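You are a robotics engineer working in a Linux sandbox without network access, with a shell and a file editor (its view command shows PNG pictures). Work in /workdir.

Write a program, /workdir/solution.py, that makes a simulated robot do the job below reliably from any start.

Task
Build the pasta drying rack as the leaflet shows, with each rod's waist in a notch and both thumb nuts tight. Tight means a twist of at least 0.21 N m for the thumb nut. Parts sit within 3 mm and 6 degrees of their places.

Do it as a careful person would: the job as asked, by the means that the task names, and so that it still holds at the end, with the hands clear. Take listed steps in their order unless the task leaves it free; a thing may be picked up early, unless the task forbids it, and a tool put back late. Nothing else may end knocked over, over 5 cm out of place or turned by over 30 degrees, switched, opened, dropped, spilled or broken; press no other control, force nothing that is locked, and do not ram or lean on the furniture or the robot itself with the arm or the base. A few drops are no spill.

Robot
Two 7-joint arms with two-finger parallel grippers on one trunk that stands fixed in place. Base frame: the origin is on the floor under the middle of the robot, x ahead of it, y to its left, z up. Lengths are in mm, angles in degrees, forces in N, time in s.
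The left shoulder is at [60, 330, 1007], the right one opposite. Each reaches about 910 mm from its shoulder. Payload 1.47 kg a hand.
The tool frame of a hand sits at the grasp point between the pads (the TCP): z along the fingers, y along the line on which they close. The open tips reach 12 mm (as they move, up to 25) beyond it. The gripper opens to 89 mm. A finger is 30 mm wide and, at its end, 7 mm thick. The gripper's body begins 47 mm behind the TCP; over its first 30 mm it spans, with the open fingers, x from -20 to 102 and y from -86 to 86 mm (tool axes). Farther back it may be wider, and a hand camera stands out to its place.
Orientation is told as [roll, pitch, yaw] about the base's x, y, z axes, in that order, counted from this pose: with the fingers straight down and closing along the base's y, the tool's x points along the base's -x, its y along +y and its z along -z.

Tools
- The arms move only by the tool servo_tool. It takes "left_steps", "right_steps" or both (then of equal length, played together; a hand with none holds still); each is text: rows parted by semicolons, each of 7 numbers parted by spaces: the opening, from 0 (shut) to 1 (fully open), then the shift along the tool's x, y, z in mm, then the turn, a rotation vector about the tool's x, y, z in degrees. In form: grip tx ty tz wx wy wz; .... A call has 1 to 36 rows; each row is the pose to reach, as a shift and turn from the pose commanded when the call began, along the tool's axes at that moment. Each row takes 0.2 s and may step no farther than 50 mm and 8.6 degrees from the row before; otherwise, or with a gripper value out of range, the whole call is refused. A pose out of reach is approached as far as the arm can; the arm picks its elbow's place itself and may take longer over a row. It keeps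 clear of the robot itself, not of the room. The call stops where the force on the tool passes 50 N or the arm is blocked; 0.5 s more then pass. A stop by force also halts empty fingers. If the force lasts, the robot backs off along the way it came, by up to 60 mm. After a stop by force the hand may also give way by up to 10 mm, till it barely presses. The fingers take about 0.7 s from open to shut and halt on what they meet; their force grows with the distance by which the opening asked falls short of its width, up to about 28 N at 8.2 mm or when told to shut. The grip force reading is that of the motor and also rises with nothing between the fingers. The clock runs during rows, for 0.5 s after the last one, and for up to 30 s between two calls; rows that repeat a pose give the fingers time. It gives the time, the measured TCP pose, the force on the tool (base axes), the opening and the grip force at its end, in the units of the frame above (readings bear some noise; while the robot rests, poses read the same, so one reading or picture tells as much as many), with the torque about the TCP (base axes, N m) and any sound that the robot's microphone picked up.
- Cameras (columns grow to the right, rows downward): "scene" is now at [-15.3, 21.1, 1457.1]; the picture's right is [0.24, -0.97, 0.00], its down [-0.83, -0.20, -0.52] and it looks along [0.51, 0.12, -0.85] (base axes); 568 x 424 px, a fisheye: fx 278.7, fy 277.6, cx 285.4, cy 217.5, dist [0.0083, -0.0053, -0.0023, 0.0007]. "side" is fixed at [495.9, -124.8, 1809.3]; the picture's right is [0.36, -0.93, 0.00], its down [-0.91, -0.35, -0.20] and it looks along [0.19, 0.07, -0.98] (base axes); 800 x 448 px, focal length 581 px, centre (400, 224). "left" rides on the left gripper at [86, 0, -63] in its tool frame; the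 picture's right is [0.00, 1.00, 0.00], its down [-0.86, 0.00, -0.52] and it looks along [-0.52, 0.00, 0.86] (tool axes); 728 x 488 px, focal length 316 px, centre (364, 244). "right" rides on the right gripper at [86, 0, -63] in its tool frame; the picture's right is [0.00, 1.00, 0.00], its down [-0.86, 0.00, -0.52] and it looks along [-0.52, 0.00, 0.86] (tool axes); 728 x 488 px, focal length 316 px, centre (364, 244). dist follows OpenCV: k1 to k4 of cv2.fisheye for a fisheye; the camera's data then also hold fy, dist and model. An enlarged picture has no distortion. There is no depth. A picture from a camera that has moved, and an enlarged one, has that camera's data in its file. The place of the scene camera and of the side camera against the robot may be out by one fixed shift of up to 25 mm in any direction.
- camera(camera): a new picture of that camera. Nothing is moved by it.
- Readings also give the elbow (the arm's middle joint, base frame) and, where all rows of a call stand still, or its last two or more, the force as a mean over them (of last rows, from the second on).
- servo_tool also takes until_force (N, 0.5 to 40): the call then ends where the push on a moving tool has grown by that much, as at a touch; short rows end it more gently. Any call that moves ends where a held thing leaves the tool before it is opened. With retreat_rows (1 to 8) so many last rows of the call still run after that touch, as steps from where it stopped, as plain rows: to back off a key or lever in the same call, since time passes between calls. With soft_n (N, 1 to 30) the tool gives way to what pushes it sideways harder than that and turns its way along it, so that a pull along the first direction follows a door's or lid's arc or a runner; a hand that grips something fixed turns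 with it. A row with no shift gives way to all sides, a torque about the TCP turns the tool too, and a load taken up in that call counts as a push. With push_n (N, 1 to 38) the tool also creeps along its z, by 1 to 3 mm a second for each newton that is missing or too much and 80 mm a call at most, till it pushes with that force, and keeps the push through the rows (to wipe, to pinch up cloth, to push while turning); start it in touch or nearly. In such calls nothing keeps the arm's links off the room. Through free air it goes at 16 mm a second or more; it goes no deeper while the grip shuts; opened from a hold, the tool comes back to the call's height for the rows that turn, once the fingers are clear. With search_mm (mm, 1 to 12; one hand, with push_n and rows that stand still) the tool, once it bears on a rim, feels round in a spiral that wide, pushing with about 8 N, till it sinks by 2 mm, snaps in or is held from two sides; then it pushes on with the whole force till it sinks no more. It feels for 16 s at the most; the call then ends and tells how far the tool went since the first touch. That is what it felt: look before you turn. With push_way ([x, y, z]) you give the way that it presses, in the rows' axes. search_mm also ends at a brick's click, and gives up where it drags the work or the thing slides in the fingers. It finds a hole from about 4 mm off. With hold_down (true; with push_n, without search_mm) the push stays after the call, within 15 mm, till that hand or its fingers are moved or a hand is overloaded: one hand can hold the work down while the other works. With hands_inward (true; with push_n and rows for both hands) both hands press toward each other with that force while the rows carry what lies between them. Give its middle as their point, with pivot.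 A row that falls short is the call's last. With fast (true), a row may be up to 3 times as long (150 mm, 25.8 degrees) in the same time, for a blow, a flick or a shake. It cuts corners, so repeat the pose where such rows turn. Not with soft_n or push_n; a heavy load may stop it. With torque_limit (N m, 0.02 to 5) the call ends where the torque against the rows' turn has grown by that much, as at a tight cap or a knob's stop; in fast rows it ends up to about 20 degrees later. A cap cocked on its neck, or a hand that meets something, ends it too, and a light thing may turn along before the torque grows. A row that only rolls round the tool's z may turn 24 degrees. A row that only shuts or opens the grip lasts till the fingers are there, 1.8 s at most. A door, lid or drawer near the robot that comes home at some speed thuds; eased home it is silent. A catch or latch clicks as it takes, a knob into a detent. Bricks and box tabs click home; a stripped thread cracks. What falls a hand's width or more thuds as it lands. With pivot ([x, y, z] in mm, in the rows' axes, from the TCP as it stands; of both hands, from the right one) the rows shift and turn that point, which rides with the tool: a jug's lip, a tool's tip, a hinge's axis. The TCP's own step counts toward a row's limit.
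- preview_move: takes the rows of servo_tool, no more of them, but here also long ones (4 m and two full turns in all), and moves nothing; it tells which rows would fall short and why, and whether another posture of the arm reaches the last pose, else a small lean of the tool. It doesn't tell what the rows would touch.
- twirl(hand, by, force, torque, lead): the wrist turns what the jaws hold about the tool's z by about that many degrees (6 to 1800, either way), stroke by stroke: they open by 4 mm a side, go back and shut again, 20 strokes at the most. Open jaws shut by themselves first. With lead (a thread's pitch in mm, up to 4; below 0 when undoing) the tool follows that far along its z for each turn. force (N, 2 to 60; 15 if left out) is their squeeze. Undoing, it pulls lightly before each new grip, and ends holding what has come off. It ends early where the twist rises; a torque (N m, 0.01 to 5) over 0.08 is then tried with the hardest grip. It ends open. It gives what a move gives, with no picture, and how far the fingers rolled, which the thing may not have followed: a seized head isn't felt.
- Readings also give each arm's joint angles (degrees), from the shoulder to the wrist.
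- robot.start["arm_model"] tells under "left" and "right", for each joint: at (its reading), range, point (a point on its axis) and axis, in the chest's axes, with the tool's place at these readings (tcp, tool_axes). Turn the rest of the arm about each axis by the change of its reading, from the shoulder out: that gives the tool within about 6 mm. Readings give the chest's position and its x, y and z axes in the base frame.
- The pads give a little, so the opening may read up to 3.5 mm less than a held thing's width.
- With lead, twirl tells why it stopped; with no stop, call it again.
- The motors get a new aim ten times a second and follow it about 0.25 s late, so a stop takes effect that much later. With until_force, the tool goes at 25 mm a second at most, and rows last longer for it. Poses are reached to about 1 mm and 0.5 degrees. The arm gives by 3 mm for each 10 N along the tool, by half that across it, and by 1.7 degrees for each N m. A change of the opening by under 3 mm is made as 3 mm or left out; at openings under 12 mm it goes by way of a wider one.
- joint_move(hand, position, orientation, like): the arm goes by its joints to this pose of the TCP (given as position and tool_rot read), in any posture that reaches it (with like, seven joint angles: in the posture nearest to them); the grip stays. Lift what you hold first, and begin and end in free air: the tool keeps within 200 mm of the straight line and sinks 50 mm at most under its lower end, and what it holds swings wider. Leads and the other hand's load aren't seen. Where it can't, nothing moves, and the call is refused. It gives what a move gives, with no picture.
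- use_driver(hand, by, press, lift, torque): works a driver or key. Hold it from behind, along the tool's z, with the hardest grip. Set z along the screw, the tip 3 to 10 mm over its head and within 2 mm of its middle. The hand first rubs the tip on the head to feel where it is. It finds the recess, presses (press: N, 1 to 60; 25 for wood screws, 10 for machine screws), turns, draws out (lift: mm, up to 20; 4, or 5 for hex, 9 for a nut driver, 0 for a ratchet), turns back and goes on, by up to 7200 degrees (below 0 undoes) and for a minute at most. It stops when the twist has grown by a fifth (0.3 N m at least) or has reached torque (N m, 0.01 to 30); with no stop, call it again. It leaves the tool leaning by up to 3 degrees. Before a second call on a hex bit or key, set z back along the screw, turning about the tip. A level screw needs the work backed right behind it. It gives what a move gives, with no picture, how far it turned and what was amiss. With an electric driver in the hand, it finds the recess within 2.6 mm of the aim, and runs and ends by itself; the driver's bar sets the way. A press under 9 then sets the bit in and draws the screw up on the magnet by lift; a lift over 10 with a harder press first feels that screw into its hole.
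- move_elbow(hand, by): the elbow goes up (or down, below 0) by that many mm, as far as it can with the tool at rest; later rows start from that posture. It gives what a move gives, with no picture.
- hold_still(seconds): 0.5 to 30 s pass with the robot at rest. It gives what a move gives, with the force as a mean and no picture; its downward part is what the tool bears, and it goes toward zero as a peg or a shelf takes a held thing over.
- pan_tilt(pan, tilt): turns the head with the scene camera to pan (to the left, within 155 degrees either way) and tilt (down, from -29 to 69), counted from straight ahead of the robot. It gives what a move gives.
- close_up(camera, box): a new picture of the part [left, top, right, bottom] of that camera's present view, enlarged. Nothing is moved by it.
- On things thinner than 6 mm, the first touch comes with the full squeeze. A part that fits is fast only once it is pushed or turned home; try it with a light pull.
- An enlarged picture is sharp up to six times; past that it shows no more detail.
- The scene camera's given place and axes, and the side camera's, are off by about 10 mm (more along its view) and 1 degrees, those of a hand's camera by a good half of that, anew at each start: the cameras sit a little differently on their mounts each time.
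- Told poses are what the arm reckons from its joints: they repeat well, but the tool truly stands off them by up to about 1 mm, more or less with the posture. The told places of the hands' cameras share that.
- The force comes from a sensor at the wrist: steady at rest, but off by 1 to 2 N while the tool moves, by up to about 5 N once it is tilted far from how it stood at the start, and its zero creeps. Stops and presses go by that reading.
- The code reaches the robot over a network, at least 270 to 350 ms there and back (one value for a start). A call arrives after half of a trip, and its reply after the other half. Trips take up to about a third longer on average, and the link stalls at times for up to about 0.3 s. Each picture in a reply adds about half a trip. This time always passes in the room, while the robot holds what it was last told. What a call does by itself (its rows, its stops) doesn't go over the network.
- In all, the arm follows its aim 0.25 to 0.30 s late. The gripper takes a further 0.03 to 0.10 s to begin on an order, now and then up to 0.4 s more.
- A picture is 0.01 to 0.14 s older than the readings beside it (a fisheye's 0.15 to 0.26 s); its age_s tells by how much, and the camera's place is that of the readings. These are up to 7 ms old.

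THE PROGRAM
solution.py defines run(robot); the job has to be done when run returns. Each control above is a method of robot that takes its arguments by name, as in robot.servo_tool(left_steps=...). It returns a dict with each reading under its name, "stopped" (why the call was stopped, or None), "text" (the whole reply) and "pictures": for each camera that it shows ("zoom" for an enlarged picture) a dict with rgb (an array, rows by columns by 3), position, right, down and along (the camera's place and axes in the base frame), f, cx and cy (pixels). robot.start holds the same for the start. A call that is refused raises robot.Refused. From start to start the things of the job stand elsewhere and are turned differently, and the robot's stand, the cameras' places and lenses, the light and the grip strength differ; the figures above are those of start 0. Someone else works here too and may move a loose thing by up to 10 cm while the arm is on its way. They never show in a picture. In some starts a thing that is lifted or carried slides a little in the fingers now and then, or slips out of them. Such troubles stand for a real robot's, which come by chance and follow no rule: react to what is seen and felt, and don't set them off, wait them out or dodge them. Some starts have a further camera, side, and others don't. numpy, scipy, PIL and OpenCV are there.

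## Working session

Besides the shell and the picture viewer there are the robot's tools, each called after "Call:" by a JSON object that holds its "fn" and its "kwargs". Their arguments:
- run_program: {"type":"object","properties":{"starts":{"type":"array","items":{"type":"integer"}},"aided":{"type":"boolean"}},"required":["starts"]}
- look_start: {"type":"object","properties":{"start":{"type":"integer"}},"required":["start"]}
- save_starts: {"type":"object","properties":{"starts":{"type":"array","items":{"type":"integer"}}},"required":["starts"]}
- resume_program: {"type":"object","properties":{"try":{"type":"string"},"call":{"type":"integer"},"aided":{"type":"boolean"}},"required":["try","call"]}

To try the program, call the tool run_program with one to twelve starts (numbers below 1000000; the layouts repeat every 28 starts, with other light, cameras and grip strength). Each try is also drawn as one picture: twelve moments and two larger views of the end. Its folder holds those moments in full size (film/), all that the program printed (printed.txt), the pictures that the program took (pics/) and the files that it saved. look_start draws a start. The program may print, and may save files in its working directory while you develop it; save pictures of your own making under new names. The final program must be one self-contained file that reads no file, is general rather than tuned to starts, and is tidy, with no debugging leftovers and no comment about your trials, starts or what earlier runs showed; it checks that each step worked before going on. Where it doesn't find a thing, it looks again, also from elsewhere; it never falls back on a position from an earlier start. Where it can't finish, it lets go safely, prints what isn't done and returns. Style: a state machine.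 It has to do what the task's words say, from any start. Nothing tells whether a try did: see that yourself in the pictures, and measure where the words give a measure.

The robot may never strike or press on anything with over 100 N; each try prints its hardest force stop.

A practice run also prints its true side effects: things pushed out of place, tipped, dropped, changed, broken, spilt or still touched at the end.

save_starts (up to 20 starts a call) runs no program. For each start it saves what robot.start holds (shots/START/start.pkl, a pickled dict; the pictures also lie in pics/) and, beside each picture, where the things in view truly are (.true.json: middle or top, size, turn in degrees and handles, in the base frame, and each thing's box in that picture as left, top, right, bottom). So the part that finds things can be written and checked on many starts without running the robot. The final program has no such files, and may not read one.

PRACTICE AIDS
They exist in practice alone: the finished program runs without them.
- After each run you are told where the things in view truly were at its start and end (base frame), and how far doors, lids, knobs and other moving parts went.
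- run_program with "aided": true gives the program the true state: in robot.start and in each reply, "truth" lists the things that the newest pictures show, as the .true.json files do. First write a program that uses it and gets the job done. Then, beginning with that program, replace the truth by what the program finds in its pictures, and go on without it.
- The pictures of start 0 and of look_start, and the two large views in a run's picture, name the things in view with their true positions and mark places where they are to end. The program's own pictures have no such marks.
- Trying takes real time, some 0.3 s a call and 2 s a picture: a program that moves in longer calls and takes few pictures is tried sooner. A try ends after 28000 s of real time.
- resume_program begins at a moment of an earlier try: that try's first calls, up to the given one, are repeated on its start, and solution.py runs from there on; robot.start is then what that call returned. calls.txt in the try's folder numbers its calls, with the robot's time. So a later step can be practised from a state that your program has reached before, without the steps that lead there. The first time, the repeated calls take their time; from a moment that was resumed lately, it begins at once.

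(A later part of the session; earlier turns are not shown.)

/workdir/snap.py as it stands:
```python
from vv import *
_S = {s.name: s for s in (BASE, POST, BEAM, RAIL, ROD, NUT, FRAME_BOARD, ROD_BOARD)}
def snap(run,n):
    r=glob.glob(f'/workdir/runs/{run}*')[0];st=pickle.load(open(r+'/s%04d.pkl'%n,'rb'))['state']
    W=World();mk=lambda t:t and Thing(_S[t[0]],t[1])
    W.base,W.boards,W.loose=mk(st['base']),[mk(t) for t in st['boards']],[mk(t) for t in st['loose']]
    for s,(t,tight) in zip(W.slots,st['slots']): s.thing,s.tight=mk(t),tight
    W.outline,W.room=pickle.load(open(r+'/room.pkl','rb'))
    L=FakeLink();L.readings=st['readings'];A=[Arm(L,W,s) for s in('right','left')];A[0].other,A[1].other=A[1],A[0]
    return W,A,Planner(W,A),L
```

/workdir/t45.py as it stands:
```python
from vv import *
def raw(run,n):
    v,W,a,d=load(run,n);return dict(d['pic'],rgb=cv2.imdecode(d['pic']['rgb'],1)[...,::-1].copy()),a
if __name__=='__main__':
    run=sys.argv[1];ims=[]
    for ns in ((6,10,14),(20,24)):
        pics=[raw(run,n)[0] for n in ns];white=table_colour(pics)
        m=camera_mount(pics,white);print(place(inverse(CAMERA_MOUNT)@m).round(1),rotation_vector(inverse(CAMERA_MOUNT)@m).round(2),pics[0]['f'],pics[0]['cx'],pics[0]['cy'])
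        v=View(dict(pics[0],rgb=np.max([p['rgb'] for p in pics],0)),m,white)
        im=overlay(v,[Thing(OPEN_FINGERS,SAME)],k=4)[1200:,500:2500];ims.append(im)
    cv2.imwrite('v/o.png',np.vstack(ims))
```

```bash
cd /workdir; cat src/g_job.py; cat suffix.py
```

```text
# ================================================================ the job

MOST_SETBACKS = 8       # in a row, with no part added between them
MOST_MOVES = 16         # likewise
TWIST = 0.3             # N m
STUD_PITCH = 1.0
RACK_HEIGHT = 228.0

# Where a nut feels for its stud, in the tool frame: beside it, right on it, and then round about.
NUT_TOUCHES = np.vstack([4.5 * Y, 0 * X, 1.6 * spokes(Z, 6), 3 * X, -3 * X])

# The rounds of a survey: for each arm, the spots that its camera looks down from, with the hand's heading.
SURVEY = ({"right": ((620, -620, 0), (680, -400, 0), (620, -180, 0)), "left": ((620, 300, 0), (680, 60, 0))},
          {"right": ((700, -700, -20), (560, -480, -30), (720, -290, 20), (520, -260, 40)),
           "left": ((700, 380, 20), (700, 150, -20), (520, 60, -40))})


class Job:
    """The state machine. Each state does one step, checks it, and returns the next state."""

    def __init__(self, robot):
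        link, self.world = Link(robot), World()
        self.arms = right, left = Arm(link, self.world, "right"), Arm(link, self.world, "left")
        right.other, left.other = left, right
        self.planner = Planner(self.world, self.arms)
        self.move = self.rescue = None      # the present move, and the last one made only to free a hand
        self.subject = None                 # the part to be examined
        self.setbacks = self.moves = self.most_done = 0
        self.inspected = False              # whether the rack has been looked over since it was last worked on

    def run(self):
        state = self.start
        while state:
            try:
                state = state()
            except Setback as setback:
                print(f"Setback in {state.__name__}: {setback}.")
                self.setbacks += 1
                if state in (self.sight, self.pick, self.insert, self.release, self.set_down):
                    self.planner.failed.append(self.move)
                state = self.recover if self.setbacks < MOST_SETBACKS else self.finish

    # ---- states

    def start(self):
        for arm in self.arms:
            arm.unwind()
        return self.survey

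    def survey(self):
        """Looks the table and the rack over, and again from other spots if something is not plainly found."""
        world, views = self.world, []
        for spots in SURVEY:
            for arm in sorted(self.arms, key=Arm.is_parked):
                views += arm.scan(spots[arm.side])
            chart = Chart(views)
            found = world.read_base(chart)
            if found:
                rack_views = self.sight_rack([]) if world.built() or world.is_berthed() else []
                world.read_rack(rack_views)
                if world.read_parts(chart, rack_views):
                    break
        if not found:
            raise Setback("the base is not in view")
        return self.choose

    def choose(self):
        world, slots = self.world, self.world.open_slots()
        done = sum(slot.done() for slot in world.slots)
        if done > self.most_done:
            self.most_done, self.setbacks, self.moves, self.planner.failed = done, 0, 0, []
        if not self.inspected and (not slots or slots[0].shape is RAIL):
            return self.inspect
        if not slots or self.moves == MOST_MOVES:
            return self.finish
        for thing in world.loose:
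            due = slots[0].shape is NUT or thing.boxes().gap(world.rack_zone()) < 0
            if thing.shape is NUT and due and not thing.examined:
                self.subject = thing
                return self.examine
        self.inspected, self.moves = False, self.moves + 1
        if slots[0].thing:
            self.move = self.planner.regrip(slots[0])
            return self.regrip
        self.move = self.planner.clear(world.rack_zone())
        if not self.move and not world.is_berthed() and not world.built():
            return self.draw_base
        self.move = self.move or self.planner.fill(slots)
        if not self.move:
            return self.draw_part
        return self.sight if self.move.slot else self.pick

    def draw_base(self):
        """Hooks the base and slides it toward where the hands can reach over the rack."""
        base = self.world.base
        arm, opening, start, tools, end = self.planner.pull()
        grip = inverse(base.pose) @ start
        arm.travel(raised(start, HOVER))
        arm.set_opening(opening)
        self.world.place_rack([arm.look()], [base], 8)
        arm.line_up(raised(base.pose @ grip, NEAR), np.zeros((1, 3)), Z)
        if arm.feel(base.pose @ grip, -Z, 8) > 3:
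            raise Setback("the fingers met something on their way to the base")
        arm.follow(tools)
        base.pose = end
        with suppress(Setback):     # the robot stops as the base leaves the fingers, as it would for a lost load
            arm.go(raised(tools[-1], LIFT), 8)
        arm.go(raised(tools[-1], 2 * LIFT))
        self.sight_rack([base], BASE.half[2] + 2)
        return self.choose

    def draw_part(self):
        """Draws a part out from among others, so that the fingers have room at its end."""
        arm, start, end = self.planner.draw_out(self.world.open_slots()[0])
        arm.travel(raised(start, NEAR))
        arm.set_opening(0.0)
        if arm.feel(start, -Z, 4) > 2.5:
            raise Setback("the fingers met something on their way behind a part")
        arm.feel(end, unit(place(end) - place(start)), 8)
        arm.feel(raised(arm.aim, LIFT), Z, 8)
        return self.survey

    def sight(self):
        """Looks at the seat while the hand is still empty, so that the part can be carried straight there."""
        move = self.move
        self.sight_seat(move.arm, move.slot, raised(self.planner.tool_at(move), move.handling.entry))
        return self.pick

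    def pick(self):
        """Looks at the part from close by, takes it and lifts it."""
        move = self.move
        arm, thing = move.arm, move.thing
        tool = self.planner.tool_at(move, thing.pose)
        arm.travel(backed(tool, HOVER))
        arm.set_opening(move.handling.opening)
        views = []
        for back in (HOVER, NEAR):
            arm.go(backed(tool, back))
            views.append(arm.look())
            if relocate(views, thing, self.world.others(thing)) < SURE:
                raise Setback(f"the {thing.shape.name} is not where it was seen")
            alike = thing.pose @ thing.shape.symmetries
            thing.pose = alike[np.argmin(length(rotation_vector(inverse(tool) @ alike @ move.grasp)))]
            tool = thing.pose @ move.grasp
        arm.line_up(backed(tool, NEAR - 4), np.zeros((1, 3)), axis(tool, 2))
        if arm.feel(tool, axis(tool, 2), 4) > 2.5:
            raise Setback(f"the fingers met something on their way to the {thing.shape.name}")
        arm.close_on(thing, move.width, move.grasp)
        arm.go(raised(arm.aim, max(LIFT, move.handling.entry)), 10)
        return self.insert if move.slot else self.set_down

    def insert(self):
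        """Brings the part over its seat and lowers it in. After a miss it looks at the seat again."""
        move, planner = self.move, self.planner
        arm, slot, handling = move.arm, move.slot, move.handling
        for _ in range(3):
            self.hover(move, handling.entry)
            tool = planner.tool_at(move)
            arm.line_up(raised(tool, handling.entry - 4), carry(arm.hold, handling.joints), Z)
            if slot.shape is NUT and self.start_nut(move, tool):
                return self.tighten
            if slot.shape is not NUT and self.lower_in(move, tool):
                return self.release
            arm.go(raised(arm.aim, handling.entry + 2 - arm.height_over(tool)), 8)
            self.sight_seat(arm, slot, arm.pose())
        raise Setback(f"the {slot} does not go into its seat")

    def release(self):
        """Lets go of a part in its seat, and sees that it stays there."""
        move = self.move
        self.world.put_in(move.slot, move.thing)
        move.arm.set_opening(move.handling.release)
        move.arm.withdraw()
        if not self.world.holds(move.slot, [move.arm.look()]):
            raise Setback(f"the {move.slot} is not in its seat")
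        return self.choose

    def regrip(self):
        """Brings the open fingers round a nut that is on its stud but not yet tight."""
        move = self.move
        arm = move.arm
        self.sight_seat(arm, move.slot, self.planner.tool_at(move, self.world.seat(move.slot)))
        tool = self.planner.tool_at(move, raised(self.world.seat(move.slot), 2))
        arm.travel(raised(tool, NEAR))
        arm.set_opening(move.handling.opening)
        if arm.feel(tool, -Z, 4) > 2.5:
            raise Setback(f"the fingers met something on their way to the {move.slot}")
        return self.tighten

    def tighten(self):
        """Runs the nut down its stud till the twist is reached, and checks that it had not merely jammed."""
        arm, slot = self.move.arm, self.move.slot
        seat = slot.thing.pose = self.world.seat(slot)
        centred = place(raised(seat, 2) @ self.move.grasp)
        for _ in range(6):
            turned, reached = arm.twirl(1440, TWIST, STUD_PITCH)
            slot.turned += turned
            arm.go(aimed(centred, bearing(axis(arm.pose(), 0))))
            if reached:
                break
        arm.withdraw()
        views = [arm.look()]
        self.world.place_rack(views, [], 6)
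        run_down = slot.turned / 360 * STUD_PITCH > NUT_RUN / 2
        slot.tight = reached and run_down and self.world.holds(slot, views)
        if not slot.tight:
            raise Setback(f"the {slot} did not run down tight")
        return self.choose

    def set_down(self):
        """Lays the part down at the chosen pose."""
        move = self.move
        arm, thing = move.arm, move.thing
        self.hover(move, LIFT)
        tool = self.planner.tool_at(move)
        arm.go(raised(tool, 12))
        if arm.feel(raised(tool, -4), -Z, 3) > 10:
            raise Setback(f"something is in the way of the {thing.shape.name}")
        arm.set_opening(move.handling.opening)
        arm.withdraw()
        self.subject = thing
        return self.examine

    def examine(self):
        """Looks at a loose part from two sides to see just how it lies."""
        thing = self.subject
        arm = min(self.arms, key=lambda arm: length(place(thing.pose) - arm.shoulder) + 200 * arm.is_parked())
        views = arm.look_at(carry(thing.pose, thing.shape.core), 150, 2, ignoring=[thing])
        if (locate_nut if thing.shape is NUT else locate)(views, thing, self.world.others(thing)) < SURE:
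            raise Setback(f"the {thing.shape.name} does not lie where it should")
        thing.examined = True
        return self.choose

    def inspect(self):
        """Looks the top of the rack over: before the rail covers the rods, and at the end."""
        world = self.world
        views = self.sight_rack(world.built(BEAM, RAIL)[-1:])
        for slot in world.slots:
            if slot.thing and slot.shape in (ROD, NUT) and not world.holds(slot, views):
                raise Setback(f"the {slot} does not show in its seat")
        self.inspected = True
        return self.choose

    def recover(self):
        """Frees the hands, laying down what they hold, so that the table can be surveyed anew."""
        for arm in self.arms:
            arm.back_off()
            if arm.held:
                self.move = self.rescue = None if self.move is self.rescue else self.planner.lay_down(arm)
                if self.move:
                    return self.set_down
                arm.let_go()
        return self.survey

    def finish(self):
        for arm in self.arms:
            for step in (arm.back_off, arm.let_go, arm.park):
                with suppress(Setback):
                    step()
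        left = [str(slot) for slot in self.world.slots if not slot.done()]
        if left or not self.inspected:
            print(f"Not done: {', '.join(left) or 'the last check of the rack'}.")
        else:
            print("The rack is built and both thumb nuts are tight.")

    # ---- steps that several states share

    def hover(self, move, height):
        """Holds the part so high over where it is to go, allowing for any slide in the fingers."""
        arm = move.arm
        arm.travel(raised(self.planner.tool_at(move), height))
        for _ in range(3):
            arm.check_hold(arm.look())
            goal = raised(self.planner.tool_at(move), height)
            if arm.is_at(goal, 3, 1.5):
                return
            arm.travel(goal)
        raise Setback(f"the {move.thing.shape.name} keeps sliding in the fingers")

    def lower_in(self, move, tool):
        """Lowers the part till it bears, feeling for its hole if need be. Tells whether it is in its seat."""
        arm, handling = move.arm, move.handling
        hanging = arm.reading("force")[2]
        arm.feel(raised(tool, -4), -Z, handling.force)
        if move.slot.shape is not ROD and arm.height_over(tool) > handling.entry / 3:
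            arm.search(2 * handling.force)
            arm.feel(raised(tool, -4), -Z, handling.force)
        bears = arm.link.readings["stopped"] or arm.reading("force")[2] > hanging + handling.force / 4
        arm.check_hold(arm.look())
        return bears and self.world.sits(move.slot, arm.held.pose)

    def start_nut(self, move, tool):
        """Sets the nut on its stud. It is on once it sinks deeper than it does with the stud beside its hole."""
        arm, heights = move.arm, []
        for aside in NUT_TOUCHES:
            spot = tool @ shift(aside)
            arm.line_up(raised(spot, max(heights, default=4) + 4), carry(arm.hold, move.handling.joints), Z)
            if arm.feel(raised(spot, -5), -Z, move.handling.force) < 1:
                break
            heights.append(arm.height_over(tool))
            if heights[-1] < heights[0] - 1.2:
                self.world.put_in(move.slot, move.thing)
                move.slot.turned = 0.0
                return True
        return False

    def sight_rack(self, bearers, height=RACK_HEIGHT):
        """Looks down on the rack at a height over the base's middle, and takes the rack's pose from that."""
        world = self.world
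        points = carry(world.base.pose, np.outer((-135, 0, 135), X) + height * Z)
        views = min(self.arms, key=Arm.is_parked).look_at(points, 260, 2, ignoring=world.rack())
        world.place_rack(views, bearers, 20)
        return views

    def sight_seat(self, arm, slot, tool):
        """Looks at what is to bear a part, with the hand turned much as it is to put the part in."""
        world, views = self.world, []
        bearers = world.bearers(slot)
        for points in world.marks(slot):
            views += arm.look_at(points, 130, 1 if slot.shape in (POST, ROD) else 2, tool, [*bearers, slot.thing])
        world.place_rack(views, bearers, 6)
        return views


def run(robot):
    Job(robot).run()


# ======== DEV ONLY
import pickle, time, os, traceback
_LOG = open('log.txt', 'w'); _J = [None]; _N = [0]; _T = {}
def log(*a):
    print(*a, file=_LOG, flush=True)
def _pp(T): return '%s x%s z%s' % (place(T).round(1), axis(T, 0).round(3), axis(T, 2).round(3))
np.set_printoptions(suppress=True, linewidth=200)
_call = Link.call
def _logged(self, control, **k):
    t0 = time.time(); r = _call(self, control, **k); _N[0] += 1
    side = k.get('hand') or k.get('camera') or ('left' if 'left_steps' in k else 'right')
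    if control == 'preview_move':
        if 'every row' not in r['text']: log('  #%d preview' % _N[0], r['text'][:300].replace('\n', ' '))
    elif control not in ('camera', 'hold_still'):
        rows = k.get(side + '_steps', '').count(';') + 1
        extra = [l for l in r['text'].split('\n') if not l.startswith(('left_', 'right_', 'chest', 'head', 'time'))] if control == 'twirl' or 'search_mm' in k else ''
        log('  #%d %s %s n%d' % (_N[0], control[:5], side[0], rows), {a: b for a, b in k.items() if a in ('until_force', 'push_n')} or '', r[side + '_position'], r[side + '_tool_rot'], 'F', r[side + '_force'], 'w', r[side + '_gripper_width'], 'j', np.round(r[side + '_joint angles']).astype(int), 't%.0f' % r['time_s'], (r['stopped'] or '')[:130], r.get('sound') or '', extra)
    if r.get('truth'):
        T = r['truth']; _T['t'] = T if isinstance(T, list) else T['things']
    return r
Link.call = _logged
_SHAPES = {s.name: s for s in (BASE, POST, BEAM, RAIL, ROD, NUT, FRAME_BOARD, ROD_BOARD, STUD_END)}
def _th(t): return t and (t.shape.name, t.pose.copy())
def _state(job):
    w = job.world
    return dict(base=_th(w.base), boards=[_th(t) for t in w.boards], loose=[_th(t) for t in w.loose], slots=[(_th(s.thing), s.tight) for s in w.slots],
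                arms=[dict(mount=a.mount, white=a.white, opening=a.opening, held=w.loose.index(a.held) if a.held in w.loose else None, hold=a.hold, held_width=a.held_width) for a in job.arms],
                readings={k: v for k, v in job.arms[0].link.readings.items() if k not in ('pictures', 'truth')}, call=_N[0], done=job.most_done)
_picture = Arm.picture
def _saved(self):
    p = _picture(self); n = _N[0]
    pickle.dump(dict(pic=dict(p, rgb=cv2.imencode('.jpg', p['rgb'][..., ::-1], [1, 97])[1]), side=self.side, state=_state(_J[0]), truth=_T.get('t')), open('v%04d.pkl' % n, 'wb'))
    log('  #%d picture %s' % (n, self.side)); return p
Arm.picture = _saved
def _wrap(cls, name, after):
    f = getattr(cls, name)
    def g(self, *a, **k):
        before = after(self, a, None, None); r = None
        try:
            r = f(self, *a, **k); return r
        finally:
            after(self, a, r, (before,))
    setattr(cls, name, g)
def _d(a, b):
    m = inverse(a) @ b; return '%s %s' % (place(m).round(1), rotation_vector(m).round(1))
def _hold(self, a, r, b):
    if b is None: return self.hold.copy()
    log('    hold change', _d(b[0], self.hold), 'like %.2f' % likeness([a[0]], self.held, self.world.others(self.held)), _AG[0], max(_AG[1:])); _AG.clear()
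_wrap(Arm, 'check_hold', _hold)
def _rack(self, a, r, b):
    if b is None: return [t.pose.copy() for t in self.rack()]
    log('    rack', [(t.shape.name, (place(t.pose) - place(p)).round(1).tolist()) for t, p in zip(self.rack()[:4], b[0])], 'like', [round(likeness(a[0], t, self.others(t)), 2) for t in a[1]], 'base', place(self.base.pose).round(1), bearing(axis(self.base.pose, 0)).round(2),
        'tips', [carry(t.pose, STUD_TIP * X).round(1) for t in self.built(POST)])
_wrap(World, 'place_rack', _rack)
def _sits(self, a, r, b):
    if b: seat = self.seat(a[0]) if len(a) < 3 else a[2]; log('    sits', a[0], r, (place(a[1]) - place(seat)).round(1), angle_between(axis(a[1], 2 if a[0].shape is NUT else 0), axis(seat, 2 if a[0].shape is NUT else 0)).round(1))
_wrap(World, 'sits', _sits)
def _holds(self, a, r, b):
    if b: log('    holds', a[0], r, 'like %.2f' % likeness(a[1], a[0].thing, self.others(a[0].thing)))
_wrap(World, 'holds', _holds)
def _read(self, a, r, b):
    if b:
        for t in [self.base] * bool(self.base) + self.boards + self.loose: log('    ', t.shape.name, _pp(t.pose), 'like %.2f' % likeness(a[0].views, t, self.others(t)))
_wrap(World, 'read_parts', _read)
def _seat(self, a, r, b):
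    if b: log('    read_seat', a[0], 'seated' if a[0].thing else 'no', len(self.loose))
_wrap(World, 'read_seat', _seat)
_locate = locate
def locate(views, thing, others, reach=10.0):
    p = thing.pose; r = _locate(views, thing, others, reach)
    if _J[0] and _J[0].move and thing is _J[0].move.thing: log('    locate', thing.shape.name, (place(thing.pose) - place(p)).round(1), _pp(thing.pose), 'like %.2f' % r)
    return r
_locate_nut = locate_nut
def locate_nut(views, nut, others):
    p = nut.pose; r = _locate_nut(views, nut, others)
    if _J[0] and nut is _J[0].subject:
        tr = [t for t in _T.get('t', []) if t['name'] == 'thumb nut' and length(t['centre'] - place(nut.pose)) < 30]
        log('    examined', (place(nut.pose) - place(p)).round(1), angle_between(axis(p, 2), axis(nut.pose, 2)).round(), _pp(nut.pose), 'like %.2f' % r, 'tilt %.0f' % angle_between(axis(nut.pose, 2), Z), [(t['centre'], t.get('tilt')) for t in tr])
    return r
_relocate = relocate
def relocate(views, thing, others):
    p = thing.pose; r = _relocate(views, thing, others)
    log('    relocate', thing.shape.name, (place(thing.pose) - place(p)).round(1), _pp(thing.pose), 'like %.2f' % r)
    return r
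_agreement = agreement; _AG = []
def agreement(*a):
    r = _agreement(*a); _AG.append(round(float(r), 2)); return r
def _restore(job, st, big):
    w = job.world; mk = lambda t: t and Thing(_SHAPES[t[0]], t[1])
    w.base, w.boards, w.loose = mk(st['base']), [mk(t) for t in st['boards']], [mk(t) for t in st['loose']]
    for s, (t, tight) in zip(w.slots, st['slots']): s.thing, s.tight = mk(t), tight
    for a, d in zip(job.arms, st['arms']):
        a.mount, a.white, a.opening, a.hold, a.held_width = d['mount'], d['white'], d['opening'], d['hold'], d['held_width']
        a.held = None if d['held'] is None else w.loose[d['held']]
    job.arms[0].link.readings = st['readings']; _N[0] = st['call']; job.most_done = st['done']
    if big: w.outline, w.room = big
    for a in job.arms: a.aim = a.taken_at = a.pose()
def run(robot):
    job = _J[0] = Job.__new__(Job); first = None
    resume = RESUME and pickle.load(open(RESUME, 'rb'))
    if resume: robot.start.update({k: v for k, v in resume['state']['readings'].items() if k not in robot.start})
    job.__init__(robot)
    if resume: _restore(job, resume['state'], pickle.load(open(os.path.dirname(RESUME) + '/room.pkl', 'rb'))); first = resume.get('name', 'choose')
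    t0 = time.time()
    for name in ('start', 'survey', 'choose', 'draw_base', 'draw_part', 'sight', 'pick', 'insert', 'release', 'regrip', 'tighten', 'set_down', 'examine', 'inspect', 'recover', 'finish'):
        def make(name, f):
            def g():
                m = job.move
                log('== %s call %d real %.0f' % (name, _N[0], time.time() - t0), '%s %s -> %s g%s' % (m.arm.side, m.thing.shape.name, m.slot or _pp(m.pose), np.argmin(np.abs(m.handling.grasps - m.grasp).sum((1, 2)))) if name == 'pick' else '')
                if name in ('choose', 'survey', 'recover', 'inspect'):
                    pickle.dump(dict(name=name, state=_state(job)), open('s%04d.pkl' % _N[0], 'wb'))
                    pickle.dump((job.world.outline, job.world.room), open('room.pkl', 'wb'))
                if STOP and STOP(job, name): return None
                try: return f()
                except Setback as e: log('!! SETBACK', e); raise
            g.__name__ = name; return g
        setattr(job, name, make(name, getattr(job, name)))
    if first: job.start = getattr(job, first)
    try: job.run()
    except Exception:
        log(traceback.format_exc()); print(traceback.format_exc()[-900:])
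    print('calls', _N[0], 'real %.0f' % (time.time() - t0))
```

```bash
cd /workdir; cat src/c_vision.py
```

```text
# ================================================================ vision

SURE, PLAIN = 0.5, 0.7      # the likeness from which a thing counts as seen, and as seen beyond doubt


def sample(image, pixels, smooth=cv2.INTER_LINEAR):
    pixels = pixels.astype(np.float32)
    return cv2.remap(image, pixels[..., 0], pixels[..., 1], smooth, borderMode=cv2.BORDER_REPLICATE)


def table_colour(pictures):
    """The colour that a camera gives the grey table top, which serves as its white."""
    pixels = np.vstack([picture["rgb"][:300:4, ::4].reshape(-1, 3) for picture in pictures]).astype(float)
    level = pixels.mean(1)
    return np.median(pixels[(level > np.percentile(level, 55)) & (np.ptp(pixels, axis=1) < 0.3 * level)], 0)


class View:
    """A picture, the pose that it was taken from, and the material that each pixel shows."""

    def __init__(self, picture, pose, white, in_the_way=Boxes()):
        self.pose, self.in_the_way = pose, in_the_way
        self.focal, self.centre = picture["f"], np.array([picture["cx"], picture["cy"]]) - 0.5
        self.image = cv2.GaussianBlur(picture["rgb"].astype(np.float32), (0, 0), 0.7)
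        shade = (self.image / white).astype(np.float32)
        red, green, blue = np.moveaxis(np.log(shade + 0.04), 2, 0)
        level, warmth = shade.mean(2), red - blue
        hue = (green - blue) / np.maximum(warmth, 1e-3)
        grey = ramp(np.abs(warmth), 0.14, 0.07)
        bright = self.image[..., :2].min(2)
        glaring = np.interp(np.percentile(bright, 90), (145, 190, 226), (178, 205, 238))
        self.materials = {
            "dark": ramp(warmth, 0.1, 0.22) * ramp(hue, 0.47, 0.37),
            "light": ramp(warmth, 0.15, 0.3) * ramp(hue, 0.35, 0.45) * ramp(hue, 0.72, 0.62),
            "brass": ramp(warmth, 0.12, 0.25) * ramp(hue, 0.44, 0.56),
            "glare": ramp(bright, glaring, glaring + 12),
            "board": ramp(warmth, -0.06, -0.14) * ramp(warmth, -0.7, -0.5),
            "table": grey * ramp(level, 0.3, 0.45),
            "steel": ramp(np.abs(warmth), 0.3, 0.15) * ramp(level, 0.45, 0.7),
            "black": ramp(level, 0.62, 0.48) * ramp(warmth, 0.45, 0.25),
        }
        self.resemblances = {}

    def resembles(self, material):
        """How much each pixel may be of a material. Light wood looks dark in the shade, brass mirrors things,
        and glare may be on anything."""
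        if material not in self.resemblances:
            doubles = {"light": {"dark": 0.5}, "brass": {"dark": 0.5, "black": 0.5}}.get(material, {})
            shares = {"glare": 0.7, **doubles, material: 1.0}
            self.resemblances[material] = np.max([share * self.materials[name] for name, share in shares.items()], 0)
        return self.resemblances[material]

    def local(self, points):
        return (points - place(self.pose)) @ self.pose[:3, :3]

    def project(self, points):
        local = self.local(points)
        return self.centre + self.focal * local[..., :2] / np.maximum(local[..., 2:], 1.0)

    def within(self, points):
        pixels = self.project(points)
        return (self.local(points)[..., 2] > 10) & np.all((pixels > 3) & (pixels < 2 * self.size() - 3), axis=-1)

    def size(self):
        return np.array(self.image.shape[1::-1]) / 2

    def sees(self, points, others):
        seen = self.within(points)
        seen[seen] = ~(self.in_the_way + others.grown(-0.8)).hide(place(self.pose), points[seen])
        return seen

    def covered(self, boxes):
        """The pixels that some boxes cover."""
        mask = np.zeros(self.image.shape[:2], np.float32)
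        for corners in boxes.corners():
            if (self.local(corners)[:, 2] > 5).all():
                cv2.fillConvexPoly(mask, cv2.convexHull(self.project(corners).round().astype(np.int32)), 1.0)
        return mask


class EdgeEvidence:
    """For each sample of a thing's edges that a view can see: the picture's edges near it, and how well they suit."""

    def __init__(self, view, shape, pose, others, reach):
        points = carry(pose, shape.edges[:, :3])
        tangent, face_a, face_b = (shape.edges[:, i:i + 3] @ pose[:3, :3].T for i in (3, 6, 9))
        eye = place(view.pose) - points
        front_a, front_b = dot(eye, face_a) > 0, dot(eye, face_b) > 0
        outline = front_a != front_b
        shown = outline | (front_a & (shape.edges[:, 12] == 0))
        shown[shown] = view.sees(points[shown], others)
        self.count = int(shown.sum())
        if not self.count:
            return
        self.points, tangent, face_a, face_b, outline, front_a = (
            column[shown] for column in (points, tangent, face_a, face_b, outline, front_a))
        self.crosswise = (np.abs(shape.edges[shown, 3]) < 0.5) & (shape is not NUT)

        # The normal in the picture points off the thing at an outline, and off the upper face at an inner edge.
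        a_first = (face_a[:, 2] >= face_b[:, 2])[:, None]
        inner = across(np.where(a_first, face_b, face_a), np.where(a_first, face_a, face_b))
        outward = np.where(outline[:, None], face_a + face_b, inner)
        self.pixels = view.project(self.points)
        normal = unit(view.project(self.points + 0.1 * tangent) - self.pixels) @ ((0, 1), (-1, 0))
        normal *= np.sign(dot(view.project(self.points + 0.1 * outward) - self.pixels, normal))[:, None]

        # A round surface moves with its axis, so its apparent thickness tells nothing of its distance.
        self.points -= shape.edges[shown, 12:] * unit(face_a + face_b)
        local = view.local(self.points)
        slope = np.c_[normal, -dot(normal, local[:, :2]) / local[:, 2]] * view.focal / local[:, 2:]
        self.slopes = slope @ view.pose[:3, :3].T

        self.reach = float(np.clip(reach * view.focal / np.median(local[:, 2]), 2.5, 40))
        steps = np.arange(-self.reach - 3, self.reach + 3.1, 0.5)
        profile = self.pixels[:, None] + steps[:, None] * normal[:, None]
        colour = sample(view.image, profile, cv2.INTER_CUBIC)
        material = sample(view.resembles(shape.material), profile)
        change = length(colour[:, 2:] - colour[:, :-2])
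        before, here, after = change[:, 3:-5], change[:, 4:-4], change[:, 5:-3]
        self.offsets = steps[5:-5] + 0.25 * (after - before) / np.maximum(2 * here - before - after, 1e-3)
        brighter = colour[:, 1:-9].sum(2) > colour[:, 9:-1].sum(2)
        sense = np.where(outline[:, None], 1 - 0.6 * material[:, 9:-1], np.where(brighter, 1.0, 0.4))
        peak = (here > before) & (here >= after)
        self.strengths = peak * here ** 2 / (here ** 2 + 10.0 ** 2) * (0.05 + 0.95 * material[:, 1:-9]) * sense

    def slopes_in(self, basis):
        """How many pixels each sample moves for each mm and degree along and about the axes of basis."""
        turning = np.radians(np.cross(self.points - place(basis), self.slopes))
        return np.hstack([self.slopes @ basis[:3, :3], turning @ basis[:3, :3]])

    def pull(self, moved, spread):
        """Where the edges near each sample draw it once it has moved so far, and how surely."""
        weights = self.strengths * np.exp(-0.5 * ((self.offsets - moved[:, None]) / spread) ** 2)
        total = weights.sum(1)
        return dot(weights, self.offsets) / (total + 1e-9), total / (total + 0.15)

    def support(self):
        return self.pull(np.zeros(self.count), 0.9)[1]


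def settle(evidence, slopes, freedom, so_far):
    """The step of the unknowns that best lays the samples on edges, trusting nearer edges more and more."""
    stiffness = np.diag(1 / np.array(freedom, float) ** 2)
    share = min(1.0, 10 * len(freedom) / max(sum(e.count for e in evidence), 1))
    step = np.zeros(len(freedom))
    for narrowed in np.linspace(0, 1, 8):
        matrix, vector = stiffness.copy(), -stiffness @ so_far
        for e, slope in zip(evidence, slopes):
            spread = (e.reach / 2) ** (1 - narrowed) * 0.6 ** narrowed
            aim, sureness = e.pull(slope @ step, spread)
            weighted = slope.T * sureness * share / min(spread, 2.0) ** 2
            matrix += weighted @ slope
            vector += weighted @ aim
        step = np.linalg.solve(matrix, vector)
    return step


def nudge(basis, amounts):
    """The move of so much shift and turn along and about the axes of basis."""
    return basis @ shift(amounts[:3]) @ spin(amounts[3:]) @ inverse(basis)


def fit(views, things, freedom, others=Boxes(), reach=8.0, basis=None):
    """The move that lays the things' edges, all together, on those in the views.

    freedom tells how far the move may go along and about the axes of basis, reach how far off an edge may be.
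    """
    basis = shift(np.mean([place(thing.pose) for thing in things], 0)) if basis is None else basis
    total = np.zeros(6)
    for radius in (reach, reach / 3, 0, 0):
        move = nudge(basis, total)
        evidence = [EdgeEvidence(view, thing.shape, move @ thing.pose,
                                 others + boxes_of(t for t in things if t is not thing).at(move), radius)
                    for view in views for thing in things]
        evidence = [e for e in evidence if e.count]
        total += settle(evidence, [e.slopes_in(basis) for e in evidence], freedom, total)
    return nudge(basis, total)


def likeness(views, thing, others=Boxes()):
    """How well the views show the thing at its pose, from 0 to 1, by its edges and its material."""
    support, cover = [], []
    core = carry(thing.pose, thing.shape.core)
    for view in views:
        evidence = EdgeEvidence(view, thing.shape, thing.pose, others, 0)
        if evidence.count:
            support += list(evidence.support())
        seen = core[view.sees(core, others)]
        if len(seen):
            cover += list(sample(view.resembles(thing.shape.material), view.project(seen)[None])[0])
    if len(support) < 12:
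        return 0.0
    return float(np.mean(support) / 0.85 * (ramp(np.mean(cover), 0.1, 0.6) if cover else 1))


def agreement(view, thing, others):
    """Ranks poses of one thing. Its cross edges add up, so that a pose gains nothing by hiding them."""
    evidence = EdgeEvidence(view, thing.shape, thing.pose, others, 0)
    if evidence.count < 12 or evidence.crosswise.all():
        return 0.0
    return evidence.support()[~evidence.crosswise].mean() + evidence.support()[evidence.crosswise].sum() / 80


def camera_mount(pictures, white):
    """Where a camera truly sits on its hand, from the outline of the open fingers: what is dark in every picture."""
    view = View(dict(pictures[0], rgb=np.max([picture["rgb"] for picture in pictures], 0)), CAMERA_MOUNT, white)
    black = cv2.GaussianBlur(view.materials["black"], (0, 0), 3)
    points, out = OPEN_FINGERS.edges[::2, :3], unit(OPEN_FINGERS.edges[::2, 6:9] + OPEN_FINGERS.edges[::2, 9:12])
    offsets = np.array(list(product(np.arange(-22.5, 23, 1.5), repeat=3)))[:, None]
    inside, outside = (sample(black, view.project(points + way * out + offsets)).mean(1) for way in (-1.5, 1.5))
    fingers = Thing(OPEN_FINGERS, shift(offsets[np.argmax(inside - outside), 0]))
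    for reach in (3.0, 1.0):
        plates = FINGER_PLATES.at(fingers.pose)     # they may hide the ribs on the fingers' backs
        fingers.pose = fit([view], [fingers], (10, 10, 10, 1, 1, 1), plates, reach, CAMERA_MOUNT) @ fingers.pose
    evidence = EdgeEvidence(view, OPEN_FINGERS, fingers.pose, Boxes(), 0)
    if evidence.support().mean() < 0.5:
        raise Setback("a camera does not show its fingers clearly")
    return inverse(fingers.pose) @ CAMERA_MOUNT


class Chart:
    """The table as seen from straight above, put together from several views."""

    CELL = 2.0
    POINTS = np.stack(np.meshgrid(np.arange(420, 1000, CELL), np.arange(-1000, 650, CELL), [0.0], indexing="ij"),
                      -1)[:, :, 0]

    def __init__(self, views):
        self.views = views

    def layer(self, materials, height, known=Boxes()):
        """How much each cell at that height looks like one of the materials, and whether any view shows the cell."""
        points = self.POINTS + height * Z
        total, weight = np.zeros(points.shape[:2], np.float32), np.zeros(points.shape[:2], np.float32)
        for view in self.views:
            pixels = view.project(points)
            hidden = view.covered(view.in_the_way + known)
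            hidden[-60:] = 1
            shown = view.within(points) * (1 - sample(hidden, pixels)) * unit(place(view.pose) - points)[..., 2] ** 4
            total += shown * sample(np.max([view.materials[name] for name in materials], 0), pixels)
            weight += shown
        return total / np.maximum(weight, 1e-6), weight > 1e-3

    def candidates(self, shape, height, known, region, count):
        """The level poses, best first, at which the shape's material fills its outline and ends there."""
        value, shown = self.layer([shape.material, "glare"], height, known)
        if shape is NUT:    # the table's wooden edge has the same colour, but runs on
            value -= np.max([cv2.morphologyEx(value, cv2.MORPH_OPEN, np.ones(run)) for run in ((1, 35), (35, 1))], 0)
        value = np.where(shown, value, 0.3).astype(np.float32)
        span = int((np.hypot(*shape.half[:2]) + 12) / self.CELL)
        grid = np.stack(np.meshgrid(*[np.arange(-span, span + 1) * self.CELL] * 2, indexing="ij"), -1)
        best, best_yaw = np.full(value.shape, -1, np.float32), np.zeros(value.shape)
        for yaw in [0] if shape is NUT else np.arange(-90, 90, 3.0 if shape.half[1] < 50 else 5.0):
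            along, aside = np.moveaxis(np.abs(grid @ turn(Z, yaw)[:2, :2]) - shape.half[:2], 2, 0)
            beyond = length(grid) - 13 if shape is NUT else np.maximum(along, aside)
            inside, around = ramp(beyond, 1, -1), ramp(beyond, 2, 4) * ramp(beyond, 11, 9)
            score = cv2.filter2D(value, -1, (inside / inside.sum() - 0.8 * around / around.sum()).astype(np.float32))
            best_yaw[score > best] = yaw
            best = np.maximum(best, score)
        peaks = np.argwhere((best == cv2.dilate(best, np.ones((9, 9)))) & (best > 0.3) & region)
        poses = []
        for i, j in sorted(peaks, key=lambda cell: -best[tuple(cell)]):
            pose = shift(self.POINTS[i, j] + height * Z) @ turn(Z, best_yaw[i, j])
            if not any((np.abs(place(inverse(other) @ pose)[:2]) < shape.half[:2] + 2).all() for other in poses):
                poses.append(pose)
        return poses[:count]


def levelled(pose, limit):
    """The pose with its axes set truly level and upright, if they are that near to it; else None."""
    nearest = np.argmax(np.abs(pose[2, :3]))
    up = axis(pose, nearest) * np.sign(pose[2, nearest])
    tilt = angle_between(up, Z)
    if tilt > limit:
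        return None
    return nudge(shift(place(pose)), np.r_[0, 0, 0, unit(np.cross(up, Z)) * tilt]) @ pose


def tidied(shape, pose):
    """The same pose of a round thing, turned about its own axis so that its y axis is level."""
    if shape is ROD:
        return frame(axis(pose, 0), Z if abs(pose[2, 0]) < 0.99 else X, place(pose))
    if shape is NUT:
        up = axis(pose, 2)
        return frame(across(Z if abs(up[2]) < 0.999 else X, up), up, place(pose))
    return pose


def locate(views, thing, others, reach=10.0):
    """Fits a thing at rest to the views, level if it nearly is, and tells how well it shows."""
    tilt = 15 if thing.shape is NUT else 4
    pose = fit(views, [thing], (reach, reach, reach, tilt, tilt, tilt), others, reach) @ thing.pose
    thing.pose = tidied(thing.shape, pose)
    level = levelled(thing.pose, 8.0 if thing.shape is NUT else 1.5)
    if level is not None:
        thing.pose = level
        thing.pose = tidied(thing.shape, fit(views, [thing], (2, 2, 2, .001, .001, 2), others, 1.5) @ level)
    return likeness(views, thing, others)


def locate_near(views, shape, rough, others):
    """The things that may be meant by a rough pose, each with how well it shows. A long part that lies right beside
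    another one looks broader than it is, so it is also sought to either side and farther along."""
    thing = Thing(shape, rough)
    trials = [((locate_nut if shape is NUT else locate)(views, thing, others), thing)]
    if SURE / 2 < trials[0][0] < PLAIN and shape in (POST, BEAM, RAIL, ROD):
        for aside in (-6, 0, 6):
            trial = Thing(shape, shift(aside * unit(np.cross(Z, axis(rough, 0)))) @ rough)
            locate(views, trial, others, 4.0)
            slid = [Thing(shape, pose) for pose in trial.pose @ shift(np.outer(np.arange(-18, 19, 2), X))]
            trial = max(slid, key=lambda slid: likeness(views, slid, others))
            trials.append((locate(views, trial, others, 2.0), trial))
    return trials


def relocate(views, thing, others):
    """Fits a thing whose height and slant are known, and tells how well the last view shows it near where it was."""
    move = fit(views, [thing], (6, 6, .5, .2, .2, 3), others, 6)
    before, thing.pose = thing.pose, tidied(thing.shape, move @ thing.pose)
    return likeness(views[-1:], thing, others) * (length(place(thing.pose) - place(before)) < 12)


def refit(views, thing, others):
    """Fits a thing that should be just where it is thought to be, and tells how well it shows."""
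    thing.pose = tidied(thing.shape, fit(views, [thing], (3, 3, 3, 2, 2, 2), others, 4) @ thing.pose)
    return likeness(views, thing, others)


def stud_contrast(views, pose):
    """How much the line on which a post at this pose has its stud stands out from both its sides."""
    points = carry(pose, np.array([[(x, y, 0) for y in (-6, -1.5, 0, 1.5, 6)] for x in range(110, 140, 3)]))
    contrasts = [0.0]
    for view in views:
        if view.sees(points.reshape(-1, 3), Boxes()).all():
            colours = sample(view.image, view.project(points))
            from_sides = np.minimum(length(colours - colours[:, :1]), length(colours - colours[:, -1:]))
            contrasts.append(np.median(from_sides.max(1)))
    return sum(contrasts) / len(contrasts)


def brass_cover(view, spots, turns):
    """How well a nut's silhouette would be filled with brass and end there, for each turn and each spot."""
    middle, circle = spots.mean(0), spokes(Z, 16)
    pieces = [np.vstack([radius * circle + z * Z for z in ends]) for radius, ends in ((14, (-5, 5)), (8, (-10, 0)))]
    centre, scale = view.project(middle), 1.5 * view.local(middle)[2] / view.focal      # in cells of 2/3 mm
    brass = cv2.morphologyEx(np.maximum(view.materials["brass"], view.materials["glare"]), cv2.MORPH_CLOSE, None)
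    brass = sample(brass, centre + np.stack(np.meshgrid(*[np.arange(-70, 71)] * 2), -1) / scale) - 0.5
    covers = []
    for turned in turns:
        mask = np.zeros((71, 71), np.float32)
        for piece in pieces:
            outline = (view.project(middle + piece @ turned[:3, :3].T) - centre) * scale + 35
            cv2.fillConvexPoly(mask, cv2.convexHull((16 * outline).astype(np.int32)), 1.0, shift=4)
        around = cv2.dilate(mask, None, iterations=4) - mask
        cover = cv2.filter2D(brass, -1, mask / mask.sum() - around / around.sum())
        covers.append(sample(cover, (view.project(spots) - centre)[None] * scale + 70)[0])
    return np.array(covers)


def locate_nut(views, nut, others):
    """Fits a nut in the ways of lying that best suit its silhouette, keeps the best and tells how well that shows."""
    views = [view for view in views if view.within(place(nut.pose))] or views
    spots = place(nut.pose) + np.array(list(product(np.arange(-15, 15.1, 1.2), repeat=3)))
    turns = np.concatenate([turn(Y, [0, 180])] + [turn(Z, np.arange(0, 360, 20)) @ turn(Y, tilt)
                                                  for tilt in np.arange(1, 8) * 22.5])
    cover = sum(brass_cover(view, spots, turns) for view in views)
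    trials = [Thing(NUT, shift(spots[np.argmax(cover[way])]) @ turns[way])
              for way in {0, 1, *np.argsort(-cover.max(1))[:10]}]
    scores = [locate(views, trial, others, 3.0) for trial in trials]
    covers = [np.mean([brass_cover(view, place(t.pose)[None], [t.pose]) for view in views]) for t in trials]
    best = np.argmax(np.add(scores, covers))
    nut.pose = trials[best].pose
    return scores[best]
```

```bash
cd /workdir; cat t53.py; cat t51.py; cat t12.py | head -80; cat lg.sh
```

```text
from t51 import *
for run,call in (('032_start41',189),('032_start40',350)):
    W,views,plain,before,dt=replay(run,call)
    L,A=fake_arms(W);P=Planner(W,A)
    while W.open_slots()[0].shape is ROD:
        t0=time.time();m=P.fill(W.open_slots())
        if not m:
            arm,a,b=P.draw_out(W.open_slots()[0]);top=max((t for t in W.loose if t.shape is ROD),key=lambda t:t.pose[2,3])
            print('DRAW',arm.side,pp(a),pp(b),arm.clearance([a,b],W.obstacles(top),0),arm.clearance([a,b],top.boxes(),0),arm.strain(a))
            top.pose=shift(place(b)-place(a)+9*axis(top.pose,0))@top.pose;continue
        T=P.tool_at(m,m.thing.pose)
        print(m.arm.side,place(m.thing.pose).round(1),m.slot or pp(m.pose),'tool z',axis(T,2).round(2),'y',axis(T,1).round(2),'along %.0f'%m.grasp[0,3],'gap %.1f'%m.arm.clearance(T,W.obstacles(m.thing),23)[0],'%.1fs'%(time.time()-t0))
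        if m.slot: m.thing.pose=W.seat(m.slot);W.put_in(m.slot,m.thing)
        else: m.thing.pose=m.pose
# replay logged surveys with the present code: t51.py first|later [RUNGLOB]
from snap import *
from t45 import raw
import re
def replay(run,call,first=False,nmax=5):
    log=open(f'runs/{run}/log.txt').read()
    seg=re.split(r'\n== ',log[log.index(f'== survey call {call} '):])[0]
    ns=list(map(int,re.findall(r'#(\d+) picture',seg)))[:nmax]
    f=[raw(run,n) for n in sorted(int(x[-8:-4]) for x in glob.glob(f'runs/{run}/v*.pkl'))[:5]]
    cal={}
    for side in('left','right'):
        p=[r[0] for r in f if r[1].side==side];cal[side]=camera_mount(p,table_colour(p)),table_colour(p)
    views=[]
    for n in ns:
        p,a=raw(run,n);a.mount,a.white=cal[a.side];views.append(a.view(p,a.pose(),FULL_OPENING))
    W=World() if first else snap(run,call)[0]
    t0=time.time();ch=Chart(views);ok=W.read_base(ch);before=len(W.built());rv=views if not first else []
    W.read_rack(rv);plain=W.read_parts(ch,rv)
    return W,views,plain,before,time.time()-t0
if __name__=='__main__':
  for run in sorted(glob.glob('runs/'+sys.argv[2])):
    run=run[5:]
    if not glob.glob(f'runs/{run}/v000[68].pkl'): continue
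    calls=list(map(int,re.findall(r'== survey call (\d+)',open(f'runs/{run}/log.txt').read())))
    for call in calls[:1] if sys.argv[1]=='first' else calls[1:3]:
        W,views,plain,before,dt=replay(run,call,call==calls[0])
        L=[(likeness(views,t,W.others(t)),t) for t in W.loose];L.sort(key=lambda x:x[0])
        print(run,call,plain,'built %d->%d'%(before,len(W.built())),'miss',[W.missing(s) for s in ORDER],len(W.boards),'%.0fs'%dt,*['%s %.2f z%.0f'%(t.shape.name,l,t.pose[2,3]) for l,t in L[:2]],'rodz',sorted(round(t.pose[2,3]) for t in W.loose if t.shape is ROD)[::7] if call==calls[0] else sorted(round(t.pose[2,3]) for t in W.loose if t.shape is ROD),flush=True)
import warnings;warnings.simplefilter('ignore')
from dev import *
for n in map(int,sys.argv[1:]):
    W=truth_world(n);L,A=fake_arms(W);P=Planner(W,A);out=[];t0=time.time()
    for it in range(30):
        sl=W.open_slots()
        if not sl:break
        t1=time.time();m=P.clear(W.rack_zone())
        if not m and W.base.pose[0,3]>BERTH+BERTH_SLACK:
            pl=P.pull();out.append('pull'+pl.arm.side[0]);W.base.pose=pl.end;continue
        m=m or P.fill(sl)
        if not m: out.append('STUCK '+str(sl[0]));break
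        gi=[i for i,g in enumerate(m.handling.grasps) if g is m.grasp or np.allclose(g,m.grasp)][0]
        c0,t_pick=P.holds_at(m.arm,m.thing,m.thing.pose,m.grasp[None]);c0=c0[0];t_pick=t_pick[0];a=m.arm
        def route(a,goal,tag):
            t2=time.time();r=next(a.routes(goal),None)
            if r is None: out.append('!!NOROUTE '+tag+m.thing.shape.name)
            elif time.time()-t2>1.5 or len(r)>32: out.append('(%s %s %d rows %.0fs)'%(tag,m.thing.shape.name,len(r),time.time()-t2))
            L.put(a,goal)
        if not a.other.is_parked():route(a.other,a.other.homes()[0],'park')
        L.readings[a.side+'_gripper_width']=m.handling.opening
        route(a,backed(t_pick,HOVER),'to');L.put(a,raised(t_pick,30));a.held,a.hold=m.thing,inverse(m.grasp);L.readings[a.side+'_gripper_width']=m.width
        tool=P.holds_at(a,m.thing,P.start_of(m.slot) if m.slot else m.pose,m.grasp[None],bool(m.slot))[1][0]
        route(a,raised(tool,m.handling.entry if m.slot else 30),'carry');a.held=None;L.readings[a.side+'_gripper_width']=m.handling.release
        if m.slot:
            c,tool=P.holds_at(m.arm,m.thing,P.start_of(m.slot),m.grasp[None],True)
            m.thing.pose=W.seat(m.slot);m.slot.thing=m.thing;m.slot.tight=True;W.loose.remove(m.thing)
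            if m.thing.shape is ROD:out.append(m.arm.side[0])
            if m.thing.shape in(POST,NUT):out.append('%s%s g%d %.1f/%.1f'%(m.arm.side[0].upper(),m.thing.shape.name[:2],gi,c0,c[0]))
        else:
            c,tool=P.holds_at(m.arm,m.thing,m.pose,m.grasp[None])
            out.append('[%s %s g%d %.1f/%.1f->%s up%.1f %.0fs]'%(m.arm.side[0].upper(),m.thing.shape.name,gi,c0,c[0],place(m.pose).round(),m.pose[2,2],time.time()-t1))
            p=m.pose
            if m.thing.shape is NUT and p[2,2]>.5:p=shift(place(p)-(0,0,2.5*(p[2,2]<.99)))
            if m.thing.shape is NUT and -.5<p[2,2]<-.1:p=shift((0,0,-.8))@p@turn(Y,-10)
            m.thing.pose=tidied(m.thing.shape,p)
        L.put(m.arm,backed(tool[0],NEAR if m.slot else HOVER))
    print(n,'%.0fs'%(time.time()-t0),' '.join(out),flush=True)
#!/bin/bash
# lg.sh RUN [from_call to_call] : compact log
f=$(ls -d runs/$1*|head -1)/log.txt
if [ -z "$2" ]; then grep -E "^==|^!!|sits|holds|Error|Traceback" $f | cut -c1-${W:-130}; else
awk -v a=$2 -v b=$3 '{ if (match($0,/#[0-9]+/)) n=substr($0,RSTART+1,RLENGTH-1)+0; else if (match($0,/call [0-9]+/)) n=substr($0,RSTART+5,RLENGTH-5)+0; if (n>=a && n<=b) print }' $f | sed -E "s/ j \[[^]]*\]//; s/\{'until_force': ([0-9.]+)\}/uf\1/; s/ +/ /g; s/, /,/g" | cut -c1-${W:-190}; fi
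```

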